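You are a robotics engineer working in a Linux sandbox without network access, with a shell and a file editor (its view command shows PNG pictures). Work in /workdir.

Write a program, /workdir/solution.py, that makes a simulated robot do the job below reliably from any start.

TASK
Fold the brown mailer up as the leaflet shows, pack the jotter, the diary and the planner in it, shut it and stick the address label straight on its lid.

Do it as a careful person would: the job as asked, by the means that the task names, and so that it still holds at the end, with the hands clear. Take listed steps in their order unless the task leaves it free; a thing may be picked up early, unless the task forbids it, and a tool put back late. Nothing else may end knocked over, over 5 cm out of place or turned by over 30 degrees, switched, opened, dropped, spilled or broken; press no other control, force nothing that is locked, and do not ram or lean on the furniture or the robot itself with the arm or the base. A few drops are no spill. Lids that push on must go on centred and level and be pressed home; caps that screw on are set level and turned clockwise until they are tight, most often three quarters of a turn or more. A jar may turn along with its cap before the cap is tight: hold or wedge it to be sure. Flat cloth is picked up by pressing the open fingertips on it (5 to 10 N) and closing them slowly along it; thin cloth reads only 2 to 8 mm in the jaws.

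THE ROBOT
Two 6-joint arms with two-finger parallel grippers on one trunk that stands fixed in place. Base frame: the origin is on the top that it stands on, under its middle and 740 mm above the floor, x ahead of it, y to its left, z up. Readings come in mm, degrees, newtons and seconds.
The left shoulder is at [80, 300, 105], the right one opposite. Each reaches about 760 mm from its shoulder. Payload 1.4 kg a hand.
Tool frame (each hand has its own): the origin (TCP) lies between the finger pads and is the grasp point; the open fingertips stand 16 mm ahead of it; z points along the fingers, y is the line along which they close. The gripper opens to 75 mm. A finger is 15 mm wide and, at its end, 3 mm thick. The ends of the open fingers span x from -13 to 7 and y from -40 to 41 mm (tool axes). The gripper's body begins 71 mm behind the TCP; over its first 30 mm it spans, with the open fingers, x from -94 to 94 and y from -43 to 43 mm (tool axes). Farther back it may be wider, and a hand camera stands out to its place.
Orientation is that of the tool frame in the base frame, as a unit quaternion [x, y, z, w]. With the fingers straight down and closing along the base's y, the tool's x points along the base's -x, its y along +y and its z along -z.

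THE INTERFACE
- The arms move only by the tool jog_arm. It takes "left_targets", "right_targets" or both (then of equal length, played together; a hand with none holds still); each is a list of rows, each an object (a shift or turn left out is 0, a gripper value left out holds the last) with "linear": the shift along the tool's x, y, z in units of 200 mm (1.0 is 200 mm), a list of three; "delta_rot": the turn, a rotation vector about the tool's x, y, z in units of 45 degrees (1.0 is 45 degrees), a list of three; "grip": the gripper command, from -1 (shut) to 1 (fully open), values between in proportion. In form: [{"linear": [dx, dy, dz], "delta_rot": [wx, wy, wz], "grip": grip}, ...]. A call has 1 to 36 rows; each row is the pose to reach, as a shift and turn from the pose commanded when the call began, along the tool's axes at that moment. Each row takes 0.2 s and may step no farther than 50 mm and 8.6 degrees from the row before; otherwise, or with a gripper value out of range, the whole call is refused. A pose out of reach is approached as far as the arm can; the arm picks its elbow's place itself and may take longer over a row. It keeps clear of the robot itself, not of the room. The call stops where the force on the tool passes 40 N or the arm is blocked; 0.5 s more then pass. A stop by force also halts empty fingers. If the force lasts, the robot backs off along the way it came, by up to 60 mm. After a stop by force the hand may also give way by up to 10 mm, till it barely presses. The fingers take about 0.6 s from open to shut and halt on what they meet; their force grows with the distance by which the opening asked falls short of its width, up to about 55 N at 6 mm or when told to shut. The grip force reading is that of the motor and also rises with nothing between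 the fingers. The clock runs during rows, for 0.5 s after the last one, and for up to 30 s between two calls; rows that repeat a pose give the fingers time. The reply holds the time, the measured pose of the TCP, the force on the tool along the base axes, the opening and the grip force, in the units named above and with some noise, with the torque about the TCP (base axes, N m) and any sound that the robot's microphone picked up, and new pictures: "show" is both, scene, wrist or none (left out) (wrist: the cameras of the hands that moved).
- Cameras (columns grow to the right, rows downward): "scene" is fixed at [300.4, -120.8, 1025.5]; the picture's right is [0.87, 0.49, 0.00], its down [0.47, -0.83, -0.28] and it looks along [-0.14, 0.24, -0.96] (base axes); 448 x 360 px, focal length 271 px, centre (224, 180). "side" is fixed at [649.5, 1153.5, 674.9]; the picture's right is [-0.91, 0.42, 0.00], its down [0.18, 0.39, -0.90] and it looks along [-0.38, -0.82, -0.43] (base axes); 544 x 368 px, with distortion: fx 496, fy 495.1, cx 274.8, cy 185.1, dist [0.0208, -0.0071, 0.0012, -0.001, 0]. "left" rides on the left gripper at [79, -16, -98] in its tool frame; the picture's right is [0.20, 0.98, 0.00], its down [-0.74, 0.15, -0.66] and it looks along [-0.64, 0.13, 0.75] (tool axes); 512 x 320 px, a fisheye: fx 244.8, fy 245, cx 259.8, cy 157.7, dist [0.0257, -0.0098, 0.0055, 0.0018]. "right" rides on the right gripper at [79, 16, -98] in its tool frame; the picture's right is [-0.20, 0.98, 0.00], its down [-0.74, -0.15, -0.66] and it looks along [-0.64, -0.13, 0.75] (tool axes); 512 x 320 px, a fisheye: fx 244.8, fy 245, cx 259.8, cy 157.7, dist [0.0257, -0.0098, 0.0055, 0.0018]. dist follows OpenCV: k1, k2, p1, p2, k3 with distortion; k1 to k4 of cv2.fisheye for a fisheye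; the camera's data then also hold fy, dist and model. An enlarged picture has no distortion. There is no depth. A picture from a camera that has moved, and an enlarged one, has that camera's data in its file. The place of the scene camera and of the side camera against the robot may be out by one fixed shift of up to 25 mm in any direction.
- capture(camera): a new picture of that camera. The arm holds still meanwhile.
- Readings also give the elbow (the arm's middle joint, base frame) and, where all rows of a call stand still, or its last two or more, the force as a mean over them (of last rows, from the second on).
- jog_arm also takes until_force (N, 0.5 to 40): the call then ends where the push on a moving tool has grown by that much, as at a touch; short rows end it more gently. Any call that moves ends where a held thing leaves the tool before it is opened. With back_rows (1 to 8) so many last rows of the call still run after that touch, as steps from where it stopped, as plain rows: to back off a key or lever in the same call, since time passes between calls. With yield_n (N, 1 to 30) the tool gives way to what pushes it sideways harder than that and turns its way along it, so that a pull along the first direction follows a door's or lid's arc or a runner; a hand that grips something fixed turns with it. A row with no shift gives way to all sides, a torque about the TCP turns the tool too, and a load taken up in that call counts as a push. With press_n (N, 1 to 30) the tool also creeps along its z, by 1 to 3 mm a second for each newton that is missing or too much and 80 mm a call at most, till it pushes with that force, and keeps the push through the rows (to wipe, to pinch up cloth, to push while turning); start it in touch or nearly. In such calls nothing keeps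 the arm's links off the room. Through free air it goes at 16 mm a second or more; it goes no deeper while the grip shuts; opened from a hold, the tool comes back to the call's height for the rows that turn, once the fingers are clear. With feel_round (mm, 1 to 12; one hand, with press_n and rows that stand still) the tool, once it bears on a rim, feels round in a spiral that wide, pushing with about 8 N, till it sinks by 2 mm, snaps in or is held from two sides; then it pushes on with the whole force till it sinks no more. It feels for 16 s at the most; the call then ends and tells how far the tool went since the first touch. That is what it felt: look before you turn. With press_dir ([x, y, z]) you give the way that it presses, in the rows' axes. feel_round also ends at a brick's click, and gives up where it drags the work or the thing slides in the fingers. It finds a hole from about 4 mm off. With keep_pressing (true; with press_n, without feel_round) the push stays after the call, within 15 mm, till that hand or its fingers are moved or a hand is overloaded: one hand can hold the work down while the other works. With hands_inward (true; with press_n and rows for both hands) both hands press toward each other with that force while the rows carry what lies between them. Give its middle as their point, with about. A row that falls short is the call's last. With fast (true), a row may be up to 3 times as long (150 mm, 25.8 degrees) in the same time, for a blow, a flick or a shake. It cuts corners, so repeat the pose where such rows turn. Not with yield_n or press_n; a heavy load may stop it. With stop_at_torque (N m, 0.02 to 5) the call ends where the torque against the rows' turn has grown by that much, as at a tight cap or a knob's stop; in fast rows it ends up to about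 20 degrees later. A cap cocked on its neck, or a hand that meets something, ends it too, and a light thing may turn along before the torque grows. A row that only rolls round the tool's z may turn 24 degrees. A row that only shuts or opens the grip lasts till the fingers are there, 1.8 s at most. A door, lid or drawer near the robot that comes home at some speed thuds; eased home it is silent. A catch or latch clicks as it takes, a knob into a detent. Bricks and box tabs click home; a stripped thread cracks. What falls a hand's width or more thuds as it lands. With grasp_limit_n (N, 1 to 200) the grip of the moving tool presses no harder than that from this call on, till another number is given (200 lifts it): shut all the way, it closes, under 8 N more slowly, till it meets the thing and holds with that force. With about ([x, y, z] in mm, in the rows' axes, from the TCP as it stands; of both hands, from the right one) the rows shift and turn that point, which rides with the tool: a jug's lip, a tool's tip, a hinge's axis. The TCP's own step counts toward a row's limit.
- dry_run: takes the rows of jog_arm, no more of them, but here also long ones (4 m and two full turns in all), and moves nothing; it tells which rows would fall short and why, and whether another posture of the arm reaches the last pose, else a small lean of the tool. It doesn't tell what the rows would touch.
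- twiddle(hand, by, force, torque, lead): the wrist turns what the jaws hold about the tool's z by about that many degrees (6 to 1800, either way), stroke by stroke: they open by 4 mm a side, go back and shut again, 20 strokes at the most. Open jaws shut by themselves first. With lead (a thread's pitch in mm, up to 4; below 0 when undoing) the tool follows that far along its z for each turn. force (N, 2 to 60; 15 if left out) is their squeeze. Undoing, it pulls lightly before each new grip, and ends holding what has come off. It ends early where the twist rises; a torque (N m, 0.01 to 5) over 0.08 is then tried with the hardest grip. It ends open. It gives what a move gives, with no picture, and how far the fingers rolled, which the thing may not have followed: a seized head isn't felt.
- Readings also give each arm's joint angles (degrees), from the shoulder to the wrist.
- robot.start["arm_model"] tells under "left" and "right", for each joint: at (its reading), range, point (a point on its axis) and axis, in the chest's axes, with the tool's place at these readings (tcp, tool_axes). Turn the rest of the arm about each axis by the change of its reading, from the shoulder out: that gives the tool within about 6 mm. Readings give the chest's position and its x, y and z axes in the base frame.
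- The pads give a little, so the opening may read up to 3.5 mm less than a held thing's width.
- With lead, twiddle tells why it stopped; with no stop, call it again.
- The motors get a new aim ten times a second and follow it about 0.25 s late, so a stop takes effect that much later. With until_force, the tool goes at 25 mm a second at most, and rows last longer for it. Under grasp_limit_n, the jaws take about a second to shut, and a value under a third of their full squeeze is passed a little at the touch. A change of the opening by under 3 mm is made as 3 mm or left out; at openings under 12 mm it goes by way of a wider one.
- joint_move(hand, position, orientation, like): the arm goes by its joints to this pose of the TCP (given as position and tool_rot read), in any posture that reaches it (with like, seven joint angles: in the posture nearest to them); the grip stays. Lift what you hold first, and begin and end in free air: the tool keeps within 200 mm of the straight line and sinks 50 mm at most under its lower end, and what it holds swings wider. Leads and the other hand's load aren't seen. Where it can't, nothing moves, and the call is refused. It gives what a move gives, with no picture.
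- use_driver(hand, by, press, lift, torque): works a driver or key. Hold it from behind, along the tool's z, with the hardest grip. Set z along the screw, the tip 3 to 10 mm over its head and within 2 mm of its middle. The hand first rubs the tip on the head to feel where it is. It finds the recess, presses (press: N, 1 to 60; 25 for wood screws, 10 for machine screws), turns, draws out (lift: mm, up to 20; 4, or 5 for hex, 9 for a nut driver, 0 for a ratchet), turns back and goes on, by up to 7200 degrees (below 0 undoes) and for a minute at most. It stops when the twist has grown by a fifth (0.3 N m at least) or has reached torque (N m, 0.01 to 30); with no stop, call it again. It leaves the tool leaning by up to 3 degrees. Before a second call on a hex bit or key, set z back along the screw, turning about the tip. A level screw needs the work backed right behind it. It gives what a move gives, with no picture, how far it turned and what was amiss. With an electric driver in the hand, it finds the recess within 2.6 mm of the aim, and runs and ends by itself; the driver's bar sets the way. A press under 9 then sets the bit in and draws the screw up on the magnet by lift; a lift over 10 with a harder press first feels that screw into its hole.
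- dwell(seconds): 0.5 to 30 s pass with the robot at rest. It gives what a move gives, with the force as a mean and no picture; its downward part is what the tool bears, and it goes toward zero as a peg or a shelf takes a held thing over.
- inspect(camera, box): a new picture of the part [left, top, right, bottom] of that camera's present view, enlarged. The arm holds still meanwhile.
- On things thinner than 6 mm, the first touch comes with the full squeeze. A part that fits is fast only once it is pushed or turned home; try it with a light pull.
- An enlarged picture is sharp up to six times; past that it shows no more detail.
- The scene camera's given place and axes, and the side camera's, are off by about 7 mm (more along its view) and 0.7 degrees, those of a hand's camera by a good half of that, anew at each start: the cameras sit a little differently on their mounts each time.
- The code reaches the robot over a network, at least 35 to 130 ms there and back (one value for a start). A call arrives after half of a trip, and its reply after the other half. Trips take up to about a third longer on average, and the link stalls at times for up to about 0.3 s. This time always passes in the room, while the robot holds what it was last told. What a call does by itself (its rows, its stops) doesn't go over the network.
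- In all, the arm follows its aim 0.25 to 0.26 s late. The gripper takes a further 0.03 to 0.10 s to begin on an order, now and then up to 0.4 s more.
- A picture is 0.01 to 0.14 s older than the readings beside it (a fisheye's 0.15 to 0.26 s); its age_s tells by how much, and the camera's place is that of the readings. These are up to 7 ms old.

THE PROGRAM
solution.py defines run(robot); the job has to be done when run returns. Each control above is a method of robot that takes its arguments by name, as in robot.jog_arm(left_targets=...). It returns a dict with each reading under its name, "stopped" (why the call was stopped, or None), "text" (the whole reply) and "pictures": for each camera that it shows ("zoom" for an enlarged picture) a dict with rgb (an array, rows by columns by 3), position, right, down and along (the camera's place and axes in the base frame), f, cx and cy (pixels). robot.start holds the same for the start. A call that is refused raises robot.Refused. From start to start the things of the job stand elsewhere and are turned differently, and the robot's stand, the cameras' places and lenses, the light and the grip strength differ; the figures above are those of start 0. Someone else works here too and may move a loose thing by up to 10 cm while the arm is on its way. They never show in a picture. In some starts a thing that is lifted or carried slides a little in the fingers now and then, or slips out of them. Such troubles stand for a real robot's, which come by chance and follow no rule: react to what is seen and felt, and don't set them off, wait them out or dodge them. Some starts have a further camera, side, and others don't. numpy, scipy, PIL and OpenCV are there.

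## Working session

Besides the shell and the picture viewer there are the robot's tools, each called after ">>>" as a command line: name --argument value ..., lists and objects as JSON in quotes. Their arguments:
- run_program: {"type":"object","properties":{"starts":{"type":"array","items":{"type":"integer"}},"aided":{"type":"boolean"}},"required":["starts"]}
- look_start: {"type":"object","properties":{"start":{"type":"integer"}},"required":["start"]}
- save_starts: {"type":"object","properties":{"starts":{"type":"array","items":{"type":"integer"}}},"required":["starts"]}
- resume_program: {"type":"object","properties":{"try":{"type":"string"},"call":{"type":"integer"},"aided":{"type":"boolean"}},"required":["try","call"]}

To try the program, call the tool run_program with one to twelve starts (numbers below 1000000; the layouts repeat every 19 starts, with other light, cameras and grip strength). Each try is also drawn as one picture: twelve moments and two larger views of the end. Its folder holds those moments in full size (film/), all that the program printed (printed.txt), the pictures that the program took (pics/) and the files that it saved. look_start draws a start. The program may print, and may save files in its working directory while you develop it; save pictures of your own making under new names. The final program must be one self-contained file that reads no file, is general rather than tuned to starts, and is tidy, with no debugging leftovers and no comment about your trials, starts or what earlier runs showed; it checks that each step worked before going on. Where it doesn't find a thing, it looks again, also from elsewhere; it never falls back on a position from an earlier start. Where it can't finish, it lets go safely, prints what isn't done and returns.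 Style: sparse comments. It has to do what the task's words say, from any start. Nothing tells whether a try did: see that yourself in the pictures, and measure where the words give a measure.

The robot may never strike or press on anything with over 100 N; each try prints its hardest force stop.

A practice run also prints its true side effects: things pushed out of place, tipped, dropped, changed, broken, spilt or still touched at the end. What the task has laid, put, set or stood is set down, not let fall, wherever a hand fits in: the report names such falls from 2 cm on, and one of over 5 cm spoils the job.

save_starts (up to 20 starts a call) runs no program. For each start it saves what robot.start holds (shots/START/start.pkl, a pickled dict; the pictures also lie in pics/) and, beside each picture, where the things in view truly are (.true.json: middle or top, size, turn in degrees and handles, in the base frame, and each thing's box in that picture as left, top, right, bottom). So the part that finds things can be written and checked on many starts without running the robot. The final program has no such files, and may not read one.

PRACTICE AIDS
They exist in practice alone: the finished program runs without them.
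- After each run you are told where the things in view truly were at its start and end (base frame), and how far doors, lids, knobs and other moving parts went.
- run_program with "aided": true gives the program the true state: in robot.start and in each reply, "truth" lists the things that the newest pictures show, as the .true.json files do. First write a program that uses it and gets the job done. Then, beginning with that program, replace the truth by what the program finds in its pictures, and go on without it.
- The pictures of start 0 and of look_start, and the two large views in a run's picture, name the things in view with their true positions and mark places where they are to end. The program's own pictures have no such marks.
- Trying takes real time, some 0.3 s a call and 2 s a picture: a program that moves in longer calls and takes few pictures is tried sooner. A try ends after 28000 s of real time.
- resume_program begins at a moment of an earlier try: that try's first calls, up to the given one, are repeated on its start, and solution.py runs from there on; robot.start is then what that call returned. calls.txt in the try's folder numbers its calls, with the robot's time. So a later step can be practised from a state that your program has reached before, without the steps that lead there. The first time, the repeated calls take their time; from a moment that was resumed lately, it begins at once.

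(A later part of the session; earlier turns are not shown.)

```bash
cd /workdir && ls && wc -l src/*.py
```

```text
__pycache__
d1.py
d2.py
d2lib.py
d3.py
d4.py
d5.py
design.py
devlib.py
dz.py
exp
last.sh
lg.sh
mk.py
mk0.sh
mk1.sh
mkx.sh
mont.py
old
pics
rehearse.py
runs
shots
solution.py
src
srch.py
start0
t_adj.py
t_bk.py
t_cal.py
t_cal2.py
t_cal3.py
t_cal4.py
t_cal5.py
t_cal6.py
t_col.py
t_fit.py
t_gaps.py
t_grip.py
t_guard.py
t_guard2.py
t_guard3.py
t_guard4.py
t_guard5.py
t_ik.py
t_kin.py
t_lean.py
t_rect.py
t_route.py
t_vp.py
t_x.py
v
  200 src/arm.py
  224 src/arm0.py
  107 src/base.py
   57 src/camera.py
   73 src/clear.py
   46 src/dev.py
   38 src/dev1.py
  141 src/dev2.py
   90 src/eyes.py
  128 src/fit.py
  769 src/job.py
   62 src/kin.py
   91 src/mailer.py
   73 src/match.py
    1 src/model.py
   43 src/oldkin.py
   56 src/solids.py
 2199 total
```

```bash
cd /workdir && cat src/job.py
```

```text
SIGN = {1: '+', -1: '-'}
LABEL_PLACE = flat_pose(0, 0, 180, 65.5)


def panel(M, name, **folds):
    return panel_poses(M, folds)[name]


def level(M):
    return flat_pose(*M[:2, 3], yaw_of(M))


def label_pinch(az, dip, height=0.0):
    return tip_at((33, -18, height), toward(az, 90 - dip, 90), (-2, 0, 10))


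class Job(Rig):
    def __init__(self, robot):
        super().__init__(robot)
        self.M, self.folds, self.edge, self.books, self.held = None, {}, None, {}, None

    jaws, borne, label = 60, 0, None

    def solids(self, low=True, mailer=True):
        """What the arms keep clear of: the post, the leaflet stands, the bench's other things and the work itself."""
        I, edge = np.eye(4), self.edge or 420
        out = [post((0, 0), 30, 1500), post((0, 0), 48, 100), block(pose((-72, 0, 0), rot(EY, -25)), (-400, 0), (-900, 900), -40, 400),
               block(I, (edge - 215 if self.edge else 130, edge - 185), (-900, -338), 0, 205)]
        if low:
            out += [block(I, (-400, edge), (-900, 900), -40, 0), block(I, (-400, edge), (-900, -170), 0, 35)]
        if self.label is None:
            out.append(block(I, (-400, edge), (390, 900), 0, 80))
        else:
            out.append(block(self.label, (-103, 17), FEEDER[2:], -75, 0))
        out += [block(T, (-27, 27), (-43, 43), 0, 16) for T in self.books.values()]
        if mailer and self.M is not None:
            out += [prism(T, PANELS[name][3], 0, CARD) for name, T in panel_poses(self.M, self.folds).items()]
        return out

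    def room(self, arm, path, opening, low=True):
        """How far a path keeps from the joints' limits and from all but the mailer."""
        q, margin = arm.solve(path)
        return min(2 * margin.min(), arm.clearance(q, self.solids(low, False), opening).min())

    def rest(self, arm):
        G = pose((470, 540, 190), toward(30, 35)) if arm is self.left else pose((500, -270, 190), toward(4, 35))
        if gap(arm.T, G)[0] > 25:
            arm.travel(G)

    def wait(self, seconds):
        self.call('dwell', seconds=seconds)

    def survey(self):
        """Finds the blank, then learns from it how far the arms and cameras are out."""
        eyes = self.eyes
        self.rest(self.left)
        self.find_blank()
        view = eyes.scene(apply(self.M, [(x, y, 0) for x in (-297, 124) for y in (-236, 236)]), 10)
        M = self.M
        scene = refine(view, lambda u: (nudged(view.T, u * SCENE_ERRORS), M, {}), np.zeros(6), (12, 8, 4, 3))[1]
        sights, u = [], np.zeros(43)
        for arm in self.arms:
            for G in eyes.viewpoints(arm, M, 8):
                try:
                    arm.travel(G)
                except Trouble:
                    continue
                seen = eyes.hand(arm)

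                def state(v):
                    return nudged(seen.T, v * (15, 15, 15, 4, 4, 4)), M, {}

                edges = refine(seen, state, align(seen, state, 6))[1]
                if edges.good > max(70, 0.7 * edges.expected):
                    sights.append(edges)
            self.rest(arm)
        u, self.M = eyes.adjust(M, scene, sights, u)
        for arm in self.arms:
            arm.goal = arm.T
        for e in sights:
            e.view.T = eyes.camera(e.view.arm, e.view.q)
        self.edge = eyes.table_edge([e.view for e in sights])
        self.note('calibration', len(sights), u[:34].reshape(2, -1) * ARM_ERRORS, self.edge)

    def find_blank(self):
        view = self.eyes.scene()
        best = None
        for yaw in (-25, 0, 25):
            def state(u):
                return view.T, flat_pose(*(vec(230, 170, yaw) + u * (80, 80, 20))), {}
            u, edges = refine(view, state, align(view, state, 3, (10, 4)), (6, 4))
            if best is None or edges.good > best[0]:
                best = edges.good, state(u)[1]
        self.M = best[1]

    def vantages(self, arm, points):
        """Takes the hand camera over each of these points in turn."""
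        for x, y in points:
            ways = [arm.eased(pose((x, y, z), toward(heading((x, y, 0) - arm.kin.foot), lean))) for z in (210, 170) for lean in (0, 20)]
            try:
                arm.travel(max(ways, key=lambda G: min(self.room(arm, [G], 75), 15)))
            except Trouble:
                continue
            yield self.eyes.hand(arm)

    def spot(self, view, name, near, reach, least):
        return spot_book(view, name, near, reach, least, [T for other, T in self.books.items() if other != name])

    def find_book(self, name):
        """Looks over the whole bench: from above, then through each hand."""
        def views():
            yield self.eyes.scene([(x, y, 0) for x in (-40, 390) for y in (-520, 160)])
            for arm in self.arms:
                self.rest(arm)
            yield self.eyes.scene()
            yield from self.vantages(self.right, [(self.edge - 60, -400), (250, -150)])
            self.rest(self.right)
            yield from self.vantages(self.left, [(260, 120)])

        for view in views():
            T = self.spot(view, name, flat_pose(170, -90, 0), 440, 0.35)
            self.note('find', name, spot_book.score, self.book_error(name, T))
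            if T is not None and -70 < T[0, 3] < self.edge + 20:
                self.books[name] = T
                return
        raise Trouble(f'the {name} is not to be seen')

    def book_grasp(self, name, berth):
        """An arm and its pose across the book, upright and central if that may be. None if no hand fits."""
        T, ways = self.books.pop(name), []
        for arm, az, lean, along in product(self.arms, (90, -90), (0, 15, -15, 30, -30), (0, 18, -18)):
            G = T @ tip_at((0, along, 3 + abs(lean) / 10), toward(az, lean))
            room = self.room(arm, [G, arm.eased(shift(G, (0, 0, 60)))], 75, False)
            cost = 10 * (lean != 0) + abs(lean) / 3 + abs(along) / 4 + abs(arm.solve(G)[0][5]) / 30 + 45 * (arm is self.left)
            if room > berth:
                ways.append((min(room, 14) * 3 - cost, arm, G))
        self.books[name] = T
        return max(ways, key=lambda way: way[0])[1:] if ways else None

    def draw_out(self, name):
        """Where no fingers fit beside the book, their tips on its cover draw it into the open."""
        T, ways = self.books.pop(name), []
        fixtures = [post((0, 0), 50, 20)] + self.feet
        for aside in (0, 30, -30, 60, -60):
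            way = 80 * rot(EZ, aside) @ unit(vec(200, -60, 0) - T[:3, 3])
            free = solid_gaps(fixtures, moved(shift(T, way / 2), BOOK_BALLS)).min()
            for arm, y, az in product(self.arms, (0, -22, 22), range(0, 360, 30)):
                G = tip_at(apply(T, (0, y, BOOK[2] + 2)), toward(az, 0))
                room = self.room(arm, [arm.eased(shift(G, (0, 0, 30)))] + [shift(G, t * way) for t in np.linspace(0, 1, 5)], 14, False)
                ways.append((min(room, 12) + min(free, 0) - abs(y) / 8 - abs(aside) / 10, arm, [G, shift(G, way)]))
        _, arm, path = max(ways, key=lambda way: way[0])
        self.rest(arm.other)
        self.stroke(arm, path, 14, 6)
        self.books[name] = shift(T, 0.8 * (path[1] - path[0])[:3, 3])

    def sight_book(self, name, berth=9):
        """Brings a hand over the book, and makes sure through its camera that the book is still there."""
        for _ in range(7):
            if name not in self.books:
                self.find_book(name)
            grasp = self.book_grasp(name, berth)
            if not grasp:
                self.draw_out(name)
                continue
            arm, G = grasp
            self.rest(arm.other)
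            arm.travel(arm.eased(shift(G, (0, 0, 60))), 75)
            was = self.books.pop(name)
            T = self.spot(self.eyes.hand(arm), name, was, 130, 0.55)
            self.note('sight', name, spot_book.score, T is not None and (inv(was) @ T)[:2, 3], self.book_error(name, T))
            if T is not None:
                self.books[name] = T @ flat_pose(0, 0, 180 * round(yaw_of(inv(was) @ T) / 180))
                grasp = self.book_grasp(name, berth)
                if gap(was, T)[0] < 30 and grasp and grasp[0] is arm:
                    return grasp
        raise Trouble(f'the {name} is not to be found under the hand')

    def carry_path(self, arm, G, end, height, approach):
        """A level way over the table that keeps its distance; the last stretch comes along the approach, unturned."""
        turn = (arm.solve(end)[0] - arm.solve(G)[0]) @ (arm.kin.sign[0], 0, 0, 0, 0, arm.kin.sign[2])
        turn += wrap(yaw_of(end @ inv(G)) - turn)
        first, last, solids, ways = G[:2, 3], end[:2, 3] - approach, self.solids(), []
        for via in [(first + last) / 2] + [vec(x, y) for x in (140, 190, 240, 290) for y in range(-330, 151, 80)]:
            legs = np.linalg.norm(via - first), np.linalg.norm(last - via)
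            path = [arm.eased(pose((*p, height + 19), rot(EZ, turn * t) @ G[:3, :3]))
                    for p, t in ((first, 0), (via, legs[0] / (sum(legs) + 1)), (last, 1), (end[:2, 3], 1))]
            q, margin = arm.solve(stepped(path[:3], 25, 12))
            room = np.minimum(arm.clearance(q, solids, BOOK[0]), 25)
            ways.append((min(margin.min(), 3) * 50 + room.min() * 20 + room.mean() * 10 - sum(legs), path))
        return max(ways, key=lambda way: way[0])[1]

    def carry_book(self, name, arm, G, target, height, approach=(0, 0)):
        """False if the book was missed, or lost on the way."""
        hold = inv(self.books.pop(name)) @ G
        end = max((target @ flat_pose(0, 0, a) @ hold for a in (0, 180)),
                  key=lambda P: min(self.room(arm, [P, arm.eased(shift(P, (0, 0, height)))], 60, False), 14) - abs(arm.solve(P)[0][5]) / 30)
        arm.travel(arm.eased(shift(G, (0, 0, 45))))
        path = [G]
        try:
            arm.line(G, step=10)
            if abs(arm.grip(0) - BOOK[0]) < 5:
                arm.load, arm.bears = moved(inv(hold), BOOK_BALLS), True
                path += stepped([G, *self.carry_path(arm, G, end, height, approach)], 15, 6)
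                arm.follow(path[1:], hold=1)
                arm.settle()
                arm.line(end, step=10)
                if arm.opening > 45:
                    self.books[name] = target
        except Trouble:
            if arm.bears and arm.opening > 45:
                arm.back_along(path)
        arm.load, arm.bears = arm.load[:0], False
        arm.grip(60 if name in self.books else min(75, arm.opening + 15))
        arm.line(arm.eased(shift(arm.goal, (0, 0, max(0, height + 19 - arm.goal[2, 3])))))
        return name in self.books

    def park(self, name):
        """Lays the book aside, at the right; the left hand passes on what only it can reach."""
        spot = flat_pose(self.edge - 48, -245 - 100 * list(COVERS).index(name), 0)
        for berth in (9, 9, 15, 15, 15, 15):
            arm, G = self.sight_book(name, berth)
            if self.carry_book(name, arm, G, spot if arm is self.right else flat_pose(210, -50, 45), 45) and arm is self.right:
                return
        raise Trouble(f'the {name} cannot be moved')

    def clear_table(self):
        for name in COVERS:
            self.find_book(name)
        for name in sorted(COVERS, key=lambda name: -self.books[name][0, 3]):
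            self.park(name)
        self.rest(self.right)

    def stroke(self, arm, path, width, force):
        """Moves the fingertips along the table, pressing."""
        arm.travel(arm.eased(shift(path[0], (0, 0, 30))), width)
        try:
            arm.line(path[0], step=10)
            arm.follow([path[0]] * 5 + stepped(path, 8, 3), hold=2, press_n=force)
            away = vec(0, 0, 35)
        except Trouble:
            away = (path[0] - arm.T)[:3, 3] / 2 + (0, 0, 35)
        arm.told, arm.goal = arm.shown, arm.T
        arm.line(arm.eased(shift(arm.T, away)))

    def slide_blank(self):
        """Turns the flat blank by its edge and draws it forward until the front wall juts over the table's edge."""
        for _ in range(16):
            self.look()
            M, turn = self.M, wrap(-22 - yaw_of(self.M))
            side = -np.sign(turn)
            if abs(turn) > 5:
                way = vec(self.edge - 25 - apply(M, (68, -205, 0))[0], 150 - M[1, 3], 0)
            else:
                way = vec(self.edge + 34, 37, 0) - apply(M, (124, -72, 0))
            if abs(turn) > 5 and -15 < way[0] < 60 and abs(way[1]) < 80:
                path, turn = [pose(apply(M, (side * 68, -205, 17)), toward(60, 0))], np.clip(turn, -24, 24)
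                for t in np.linspace(0, 1, 8):
                    path.append(shift(path[-1], -side * (16 + abs(turn) / 0.18) / 8 * rot(EZ, t * turn) @ M[:3, 0]))
                self.rest(self.left)
                self.stroke(self.right, path, 0, 2)
                self.rest(self.right)
            elif abs(way[0]) > 5 or abs(way[1]) > 20:
                way[1] *= abs(way[1]) > 12
                far = np.linalg.norm(way)
                way *= (min(1.15 * far, 120) + min(19, 10 + far)) / far
                spots = [pose(apply(M, (x, y, CARD + 17)), toward(0, 0, roll)) for y in (0, -35, -70) for x in (-15, 20) for roll in (90, -90)]
                G = max(spots, key=lambda G: min(self.room(self.left, [G, shift(G, way)], 75, False), 15))
                self.stroke(self.left, [G, shift(G, way)], 75, 11)
            else:
                return self.rest(self.left)
        raise Trouble('the blank does not follow the fingers')

    def raise_front(self):
        arm, M = self.right, self.M
        hold = pose((112, -72, CARD / 2), aim(rot(EZ, 133) @ EX, y=EZ))

        def at(a):
            return shift(panel(M, 'front', front=a) @ hold, (0, 0, min(4, a / 15)))

        arm.travel(at(25) @ pose((0, 0, -45)), 75)
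        arm.line(at(25), step=10)
        if arm.grip(0) < 1:
            raise Trouble('the front wall is not between the fingers')
        arm.follow([at(a) for a in range(30, 121, 5)], hold=15)
        arm.follow([at(a) for a in range(115, 69, -5)])
        arm.grip(50)
        arm.withdraw()
        self.folds['front'] = 63
        self.rest(arm)

    def take_front(self, y, lean, angle):
        """The left hand takes the front wall from above; self.held is its pose on that wall."""
        arm, M = self.left, level(self.M)
        self.held = pose((104, y, CARD / 2), aim(rot(EZ, 180 + np.sign(y) * lean) @ EX, x=np.sign(y) * EY))
        G = panel(M, 'front', front=angle) @ self.held
        slack = (panel(M, 'front', **self.folds) @ self.held - G)[:3, 3] * (1, 1, 0)
        G = shift(G, slack)
        arm.travel(arm.eased(G @ pose((0, 0, -55))), self.jaws)
        arm.line(G, step=10)
        if arm.grip(0) < 1:
            raise Trouble('the front wall is not between the fingers')
        self.M, self.folds['front'], self.borne = shift(M, slack), angle, 0

    def holder_pose(self, M, angle=None):
        return panel(M, 'front', front=self.folds['front'] if angle is None else angle) @ self.held
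< truncated lines 307-416 >
... self.look('back', 'lid')
        start = at(self.folds['back'] - 8, 9)
        arm.travel(start @ pose((0, 0, -45)), 0)
        arm.line(start, at(80, 3), at(97, 3), step=10, hold=3)
        self.look('back', 'lid')
        arm.line(at(76, 9), at(76, 9) @ pose((0, 0, -45)))
        self.folds['back'] = 86
        self.look('back', 'lid')
        if s < 0:
            self.rest(arm)
            self.move_box(flat_pose(265, 155, -35))
        self.regrip(90)

    def raise_flap(self, s):
        """The left hand tips the box so that the right fingers get under the side flap and lift it."""
        arm, M = self.right, flat_pose(275, 145, 5) if s < 0 else flat_pose(275, 160, 182)

        def at(u, z, lean):
            return M @ tip_at((0, s * (98 + u), z), rot(EX, -s * lean) @ aim(-EZ, x=s * EX))

        self.move_box(M, M @ hinge(vec(0, -s * (236 if s < 0 else 100), 0), s * EX, 11 if s < 0 else 14))
        self.look(tilted=True)
        arm.travel(at(170, 60, 58), 0)
        arm.line(at(165, 36, 58), at(100, 34, 58), step=10)
        self.move_box(M, lift=0)
        arc = [at(105 * math.cos(a), 105 * math.sin(a), 60 - 6 * a) for a in np.radians(range(23, 96, 6))]
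        arm.follow(arc, hold=15)
        arm.follow(arc[:1:-2] + [at(125, 80, 58)])
        self.folds['outer' + SIGN[s]] = 50
        self.look('outer' + SIGN[s])

    def roll_side(self, s):
        self.look('outer' + SIGN[s])
        arm, M, tag = self.right, level(self.M), SIGN[s]

        def at(u, z, lean, width):
            R = rot(EX, -s * lean) @ rot(EY, np.interp(lean, (15, 58), (19, 30))) @ aim(-EZ, x=EX)
            return M @ tip_at((6, s * (98 + u), z), R, (-2, -s * np.sign(R[1, 1]) * width / 2, 16))

        def rolled(phi):
            c, n = math.cos(math.radians(phi)), math.sin(math.radians(phi))
            inner = vec(-6.5 * phi / 180, 66.8) + 42 * vec(-n, c) + 1.5 * vec(c, n)
            span = inner - vec(1.5, np.interp(phi, (45, 90, 135, 180), (45, 42, 33, 24.8)))
            width = float(np.linalg.norm(span))
            return at(*inner, min(58, heading(span * (-1, 1))), width), width

        arc = [at(105 * math.cos(a), 105 * math.sin(a), 58 - 5 * a, 0) for a in np.radians(range(35, 96, 6))]
        arm.travel(arc[0], 0)
        arm.follow(arc, hold=1)
        self.folds['outer' + tag] = 88
        self.look('outer' + tag)
        widths = [10, 20, 30, 40, 50, 58, 58]
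        arm.follow([at(-9, 104, 50 + w / 8, w) for w in widths], widths)
        arm.follow(*map(list, zip(*(rolled(phi) for phi in range(20, 181, 5)))), hold=2)
        self.look('outer' + tag)
        arm.line(shift(rolled(180)[0], (0, 0, -11)), step=3, hold=1)
        self.look('outer' + tag)
        arm.grip(0, hold=3)
        self.look('outer' + tag)
        self.folds.update({'outer' + tag: 90, 'top' + tag: 90, 'inner' + tag: 90, 'front': 88, 'back': 88})
        top = arm.T
        top = shift(top, (0, 0, 68 - apply(top, (-2, 0, 16))[2]))
        arm.grip(24)
        arm.line(shift(top, (0, 0, 14)))
        self.look('outer' + tag)
        arm.grip(0)
        arm.line(top, step=5)
        arm.follow([top] * 10, press_n=14)
        arm.told = arm.shown
        self.look('outer' + tag)
        arm.line(shift(top, (0, 0, 30)))
        self.let_go()
        self.look('back', 'lid')

    def set_for_packing(self):
        self.rest(self.right)
        self.jaws = 29
        self.look('front', 'back', 'lid')
        self.take_front(-70, 15, 88)
        self.move_box(flat_pose(275, 80, -155))
        self.let_go()
        self.rest(self.left)

    def pack(self, name, layer):
        for _ in range(6):
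            self.rest(self.right)
            self.look('back', 'lid')
            place = level(self.M) @ flat_pose(3, 0, 0, CARD + BOOK[2] * layer + 1)
            arm, G = self.sight_book(name)
            if arm is self.left or G[2, 2] > -0.99:
                self.park(name)
                continue
            self.carry_book(name, arm, G, place, 85, -55 * place[:2, 0])
            if gap(arm.T, place)[0] < 160:
                T = spot_book(self.eyes.hand(arm), name, place, 60, 0.35)
                self.note('packed', name, spot_book.score, T is not None and where(inv(place) @ T))
                if T is not None:
                    self.books[name] = T
                    if (np.abs(apply(inv(place) @ T, [(x, y, 0) for x in (-27, 27) for y in (-43, 43)])).max(0) < (52, 76, 9)).all():
                        return
        raise Trouble(f'the {name} is not packed')

    def fold_tuck(self):
        arm = self.right
        self.rest(arm)
        self.look('front', 'back', 'lid')
        self.take_front(-70, 15, 88)
        self.move_box(flat_pose(275, 150, 152))
        self.bear_down()
        self.look('back', 'lid')

        def at(a, lid):
            K = crease_frame(self.M, {**self.folds, 'lid': lid}, 'tuck')
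            return K @ pose(R=rot(EZ, a)) @ pose((38, 0, 73), rot(EY, -85) @ aim(-EX, y=EY))

        lid = self.folds['lid']
        arm.travel(at(0, lid) @ pose((0, 0, -45)), 50)
        arm.line(at(0, lid), step=10)
        if arm.grip(0) < 1:
            raise Trouble('the tuck is not between the fingers')
        arm.follow([at(a, np.interp(a, (60, 130), (lid, -24))) for a in range(5, 136, 5)])
        self.look('tuck')
        self.wait(15)
        arm.follow([at(a, np.interp(a, (80, 130), (6, -24))) for a in range(130, 79, -5)])
        arm.grip(30)
        arm.withdraw(50)
        self.folds.update(tuck=76, lid=0)

    def squeeze(self, name, start, radius, station, tilt, flip, most):
        """One finger brings the panel round, the other backs the lid, until the two lie flat on each other."""
        arm = self.right
        self.look('back', 'lid', name)
        K = crease_frame(self.M, self.folds, name)

        def at(a):
            r = np.interp(a, (60, 170), radius)
            tip = rot(EZ, a) @ vec(r, -1.5, 0)
            span = tip + vec(np.interp(a, (45, 90, 135, 180), (22, 25, 32, r)), 1.5, 0)
            width, lean = min(float(np.linalg.norm(span)), 68), min(most, 90 - heading(span))
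            R = rot(EZ, -lean) @ rot(EY, tilt) @ aim(-EX, y=flip * EY)
            return K @ tip_at(tip + station * EZ, R, (-2, flip * width / 2, 16)), width

        def sweep(angles, **how):
            arm.follow(*map(list, zip(*map(at, angles))), **how)

        G, width = at(start)
        arm.travel(G @ pose((0, 0, -45)), width)
        arm.line(G, step=10)
        sweep(range(start, 66, 5), hold=1) if start < 30 else None
        self.look(name)
        sweep(range(max(start, 65), 176, 5), hold=2)
        arm.grip(0)
        self.look(name)
        self.wait(25)
        sweep(range(170, 69, -10), hold=1)
        arm.withdraw(60)
        self.folds[name] = 104
        self.look('back', 'lid', name)

    def fold_wing(self, s):
        self.rest(self.right)
        if s > 0:
            self.let_go()
            self.look('front', 'back', 'lid')
            self.take_front(1, 0, 88)
            self.move_box(flat_pose(280, 140, 135))
        else:
            self.move_box(flat_pose(290, 130, 75), flat_pose(275, 145, 10))
        self.bear_down()
        self.squeeze('wing' + SIGN[s], -22, (47, 32), -s * 180, 5 if s > 0 else -9, s, 42 if s > 0 else 56)

    def set_for_closing(self):
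        self.rest(self.right)
        self.move_box(flat_pose(292, 150, 25))
        self.let_go()

    def shut(self):
        """One finger swings the lid down while the other keeps the tuck bent in."""
        arm = self.left
        self.look('back', 'lid', 'tuck')
        rest = self.folds['lid']

        def at(lid, tuck=114, width=None):
            K = crease_frame(self.M, {**self.folds, 'lid': lid}, 'tuck')
            lean = np.interp(lid, (5, 68, 78, 96), (30, 41, 66, 100)) + 0.42 * (114 - tuck)
            tip, out = vec(0.25 * (114 - tuck) - 36, -1.5, 0), rot(EZ, tuck) @ -EY
            width = width or (1.5 - out @ tip) / (out @ rot(EZ, -lean) @ EY)
            tip -= np.interp(tuck, (66, 85), (0, 6)) * np.interp(lid, (50, 70), (1, 0.3)) * rot(EZ, -25) @ EX
            return K @ tip_at(tip, rot(EZ, -lean) @ rot(EY, -33) @ aim(-EX, y=EY), (-2, -width / 2, 16)), width

        def play(steps, **how):
            arm.follow(*map(list, zip(*steps)), **how)

        G, width = at(rest - 3, 64, 75)
        arm.travel(G @ pose((0, 0, -40)), width)
        arm.line(G, step=10)
        self.look('lid')
        play([at(rest + (a - 66) / 5, a) for a in range(66, 115, 3)], hold=1)
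        self.look('lid')
        play(map(at, range(12, 69, 3)))
        self.look('lid')
        play(map(at, range(68, 79, 2)))
        self.look('lid')
        play([at(a, width=46) for a in range(80, 97, 2)], hold=3)
        self.look('lid')
        self.wait(20)
        arm.line(shift(arm.goal, (0, 0, 15)), step=3)
        self.look('lid')
        arm.line(shift(arm.goal, (0, 0, 50)), step=8)
        self.look('lid')
        self.wait(10)
        self.look('lid')

    def find_label(self):
        arm = self.left

        def views():
            bench = [(x, y, 75) for x in (-40, 390) for y in (370, 700)]
            yield self.eyes.scene(bench)
            arm.travel(pose((330, 200, 210), toward(-20, 30)))
            yield self.eyes.scene(bench)
            yield from self.vantages(arm, [(330, 480), (200, 560)])

        for view in views():
            T = spot_label(view, flat_pose(190, 560, 0, 75), 210, 60, [FEEDER], 0.5)
            if T is not None:
                self.label = T
                self.note('label', spot_label.score, self.label_error())
                return
        raise Trouble('the label is not to be seen')

    def label_grasp(self):
        """The flattest pinch of the label's free corner: the fingers' azimuth, and the hand's pose on the label."""
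        def worth(az, dip):
            G = self.label @ label_pinch(az, dip)
            return min(self.room(self.left, [G @ pose((0, 0, -35)), G, shift(G, (0, 0, 70))], 24), 3) * 10 - dip - az / 10

        return max(((az, dip) for az in range(80, 151, 5) for dip in range(10, 31, 3)), key=lambda p: worth(*p))

    def turn_box(self):
        """Pushes the shut box round to where the left hand can lay the label on it."""
        self.find_label()
        arm, az = self.left, self.label_grasp()[0]

        def turned(a):
            return level(self.M) @ hinge(vec(0, -113 * np.sign(a), 0), EZ, a)

        def worth(a):
            G = turned(a) @ LABEL_PLACE @ label_pinch(az, 28, 8)
            return min(self.room(arm, [G, G @ pose((0, 0, -30)), shift(G, (0, 0, 45))], 12), 20) - abs(a) / 5

        for _ in range(5):
            self.look()
            turn = max(range(-60, 61, 3), key=worth)
            self.note('turn', turn, worth(turn), worth(0))
            if worth(0) > worth(turn) - 6:
                return
            places = [level(self.M) @ flat_pose(16, 0, 0)] + [turned(a) for a in np.linspace(0, turn + 3 * np.sign(turn), 8)]
            ways = [[T @ tip_at((64, np.sign(turn) * 80, 45), toward(180, 12, roll)) for T in places] for roll in (90, 135, 180, -135, -90)]
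            path = max(ways, key=lambda way: self.room(arm, way + [shift(way[-1], (0, 0, 45))], 0))
            arm.travel(arm.eased(shift(path[0], (0, 0, 45))), 0)
            arm.line(*path, step=8, hold=2)
            self.M = places[-1]
            away = shift(path[-1], 14 * self.M[:3, 0])
            arm.line(away, arm.eased(shift(away, (0, 0, 50))))

    def pick_label(self):
        arm = self.left
        for _ in range(4):
            was = self.label
            arm.travel(shift(was @ label_pinch(*self.label_grasp()), (0, 0, 70)), 24)
            T = spot_label(self.eyes.hand(arm), was, 30, 12, [FEEDER], 0.4)
            if T is None:
                self.find_label()
                continue
            self.label = T
            self.note('label close', spot_label.score, self.label_error())
            if gap(was, T)[0] > 15:
                continue
            self.pinch = az, dip = self.label_grasp()
            G = T @ label_pinch(az, dip)
            arm.travel(shift(G @ pose((0, 0, -35)), (0, 0, 12)))
            arm.line(G @ pose((0, 0, -30)), G, step=8)
            arm.settle()
            arm.grip(0)
            arm.line(shift(G, (0, 0, 20)), step=3)
            arm.line(shift(G, 20 * T[:3, 0] + (0, 0, 70)), step=5)
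            return

    def dab(self, arm, P, **how):
        arm.line(arm.goal, shift(P, (0, 0, 7)), shift(P, (0, 0, 1)), step=8)
        arm.follow([arm.goal] * 6, press_n=5, **how)
        arm.told = arm.shown

    def lay_label(self):
        """The right fingertips hold the label down while the left finger slides out from under it."""
        arm, other, az = self.left, self.right, self.pinch[0]
        self.look()
        L = level(self.M) @ LABEL_PLACE
        ahead = L[:3, :3] @ rot(EZ, az) @ EX
        G = shift(L @ label_pinch(az, 28, 9), 7 * ahead)
        arm.travel(shift(G, (0, 0, 45)))
        arm.settle()
        arm.line(G, step=4)
        ways = [tip_at(apply(L, (-12, 12, 0)), toward(a, lean, roll)) for a in range(60, 151, 15) for lean in (15, 30) for roll in (0, 45)]
        P = max(ways, key=lambda P: self.room(other, [P, P @ pose((0, 0, -35))], 0))
        other.travel(P @ pose((0, 0, -40)), 0)
        self.dab(other, P, keep_pressing=True)
        arm.line(shift(G, (0, 0, 3)), width=12, hold=3)
        arm.line(shift(arm.goal, -30 * ahead), step=3)
        arm.line(shift(arm.goal, (0, 0, 40)))
        other.line(shift(P, (0, 0, 30)))
        self.rest(other)
        self.rest(arm)

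    def press_label(self):
        arm = self.right
        self.look()
        L = level(self.M) @ LABEL_PLACE
        spots = [tip_at(apply(L, (x, y * (-1) ** i, 0)), toward(60, 15)) for i, x in enumerate(np.linspace(-34, 34, 5)) for y in (24, 8, -8, -24)]
        arm.travel(shift(spots[0], (0, 0, 35)), 0)
        for P in spots:
            self.dab(arm, P)
            arm.goal = shift(P, (0, 0, 7))
        arm.line(shift(arm.goal, (0, 0, 35)))
        self.rest(arm)
        self.look()

    def steps(self):
        yield self.survey,
        yield self.clear_table,
        yield self.slide_blank,
        yield self.raise_front,
        yield self.set_front,
        yield self.raise_back,
        for s in (-1, 1):
            yield self.hold_for, s
            yield self.fold_ear, s, 'back'
            yield self.fold_ear, s, 'front'
            yield self.raise_flap, s
            yield self.right_back, s
            yield self.roll_side, s
        yield self.set_for_packing,
        for layer, name in enumerate(COVERS):
            yield self.pack, name, layer
        yield self.fold_tuck,
        yield self.fold_wing, 1
        yield self.fold_wing, -1
        yield self.set_for_closing,
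        yield self.shut,
        yield self.turn_box,
        yield self.pick_label,
        yield self.lay_label,
        yield self.press_label,
```

```bash
cd /workdir && sed -n 300,420p src/job.py
```

```text
        arm.line(G, step=10)
        if arm.grip(0) < 1:
            raise Trouble('the front wall is not between the fingers')
        self.M, self.folds['front'], self.borne = shift(M, slack), angle, 0

    def holder_pose(self, M, angle=None):
        return panel(M, 'front', front=self.folds['front'] if angle is None else angle) @ self.held

    def move_box(self, *goals, lift=2):
        path, hand = stepped([self.M, *goals], 10, 4), inv(self.M) @ shift(self.left.goal, (0, 0, self.borne))
        self.left.follow([shift(M @ hand, (0, 0, lift)) for M in path] + [path[-1] @ hand], hold=1)
        self.M, self.borne = goals[-1], 0

    def let_go(self):
        self.left.grip(self.jaws - 8)
        self.left.withdraw(55)
        self.held = None

    def set_front(self):
        self.look('front')
        self.take_front(45, 12, 80)
        self.move_box(flat_pose(352, 138, 0))
        self.left.follow([shift(self.holder_pose(self.M, a), (0, 0, 2)) for a in range(85, 156, 5)])
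        self.wait(25)
        self.left.follow([self.holder_pose(self.M, a) for a in range(150, 89, -5)])
        self.folds['front'] = 90

    def raise_back(self):
        arm, M = self.right, self.M
        self.move_box(M @ hinge(vec(0, 236, 0), -EX, 20), lift=0)
        self.M, self.folds['front'] = self.M @ hinge(vec(59, 0, 0), EY, -6), 84
        self.look('front', tilted=True)
        hold = pose((-103, -133, CARD / 2), aim(rot(EZ, 67) @ EX, x=EX))
        G = panel(self.M, 'back ear-', **self.folds) @ hold
        arm.travel(G @ pose((0, 0, -40)), 55)
        arm.line(G, step=10)
        if arm.grip(0) < 1:
            raise Trouble('the back ear is not between the fingers')
        self.let_go()
        self.left.travel(pose((220, 720, 230), toward(70, 35)))

        def box(t, pitch):
            return M @ flat_pose(-72 * t, -6 - 12 * t, -12 * t) @ hinge(vec(59, 0, 0), EY, pitch)

        def at(a, t, pitch):
            return panel(box(t, pitch), 'back ear-', **{'back': a, 'back ear-': min(0, 0.7 * (122 - a))}) @ hold

        arm.line(at(0, 0, 34), step=8, turn=4)
        arm.follow([at(a, min(1, a / 70), np.interp(a, (0, 90), (34, 23))) for a in range(5, 163, 4)], hold=1)
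        self.M, self.folds['back'] = box(1, 23), 152
        self.look('back', tilted=True)
        self.wait(30)
        arm.follow([at(a, 1, np.interp(a, (90, 120), (6, 23))) for a in range(155, 89, -5)], hold=1)
        arm.grip(40)
        arm.withdraw()
        self.M, self.folds['back'] = box(1, 0), 85
        self.rest(arm)

    def hold_for(self, s):
        self.look('front', 'back', 'lid')
        self.rest(self.right)
        self.take_front(78 if s < 0 else -68, 22, 86)
        if s < 0:
            self.move_box(flat_pose(275, 145, 5))
        else:
            tip = hinge(vec(0, -100, 0), EX, 4)
            self.move_box(self.M @ tip, flat_pose(290, 110, -100) @ tip, flat_pose(305, 110, -150) @ tip,
                          flat_pose(275, 160, 168) @ tip, flat_pose(275, 160, 168))
        self.bear_down()

    def bear_down(self):
        self.left.settle()
        self.left.line(shift(self.left.goal, (0, 0, self.borne - 2)))
        self.borne = 2

    def regrip(self, angle):
        """The wall turns a little between the pads whenever they bear the box."""
        self.left.grip(30)
        self.look('front')
        self.M, self.folds['front'], self.borne = level(self.M), angle, 0
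        self.left.line(self.holder_pose(self.M))
        self.left.settle()
        self.left.grip(0)
        self.bear_down()

    def fold_ear(self, s, end):
        arm, name = self.right, f'{end} ear{SIGN[s]}'
        self.look('back', 'lid')
        x, first, last = (-99, vec(80, 60, 70), vec(135, 50, 20)) if end == 'back' else (95, vec(95, 45, 0), vec(62, 50, -12))
        wall = self.folds[end]

        def at(a):
            az, lean, roll = first + (last - first) * max(a, 0) / 165
            folds = {name: a, end: np.interp(a, (90, 160), (wall, min(wall, 68) if end == 'back' and s < 0 else wall - 2))}
            p = apply(panel(self.M, name, **folds), (x, s * 136, -4))
            return tip_at(p, self.M[:3, :3] @ toward(-s * az, lean, -s * roll))

        arm.travel(at(-30) @ pose((0, 0, -50)), 0)
        arm.line(at(-30), step=10)
        arm.follow([at(a) for a in range(-22, 169, 10)])
        self.look(name)
        self.wait(20)
        arm.follow([at(a) for a in range(155, 49, -15)])
        arm.withdraw(70)
        self.folds[name] = 90
        self.look(name)

    def right_back(self, s):
        """Folding its ear has pushed the back wall outward: a push on the wing sets it upright again."""
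        arm = self.right

        def at(a, off):
            p = apply(panel(self.M, 'back', back=a), (-190, s * 122, -off))
            return tip_at(p, self.M[:3, :3] @ (toward(70, 50, 45) if s < 0 else toward(-90, 62, 45)))

        self.move_box(flat_pose(275, 145, 5) if s < 0 else flat_pose(275, 150, 170))
        self.look('back', 'lid')
        start = at(self.folds['back'] - 8, 9)
        arm.travel(start @ pose((0, 0, -45)), 0)
        arm.line(start, at(80, 3), at(97, 3), step=10, hold=3)
        self.look('back', 'lid')
```

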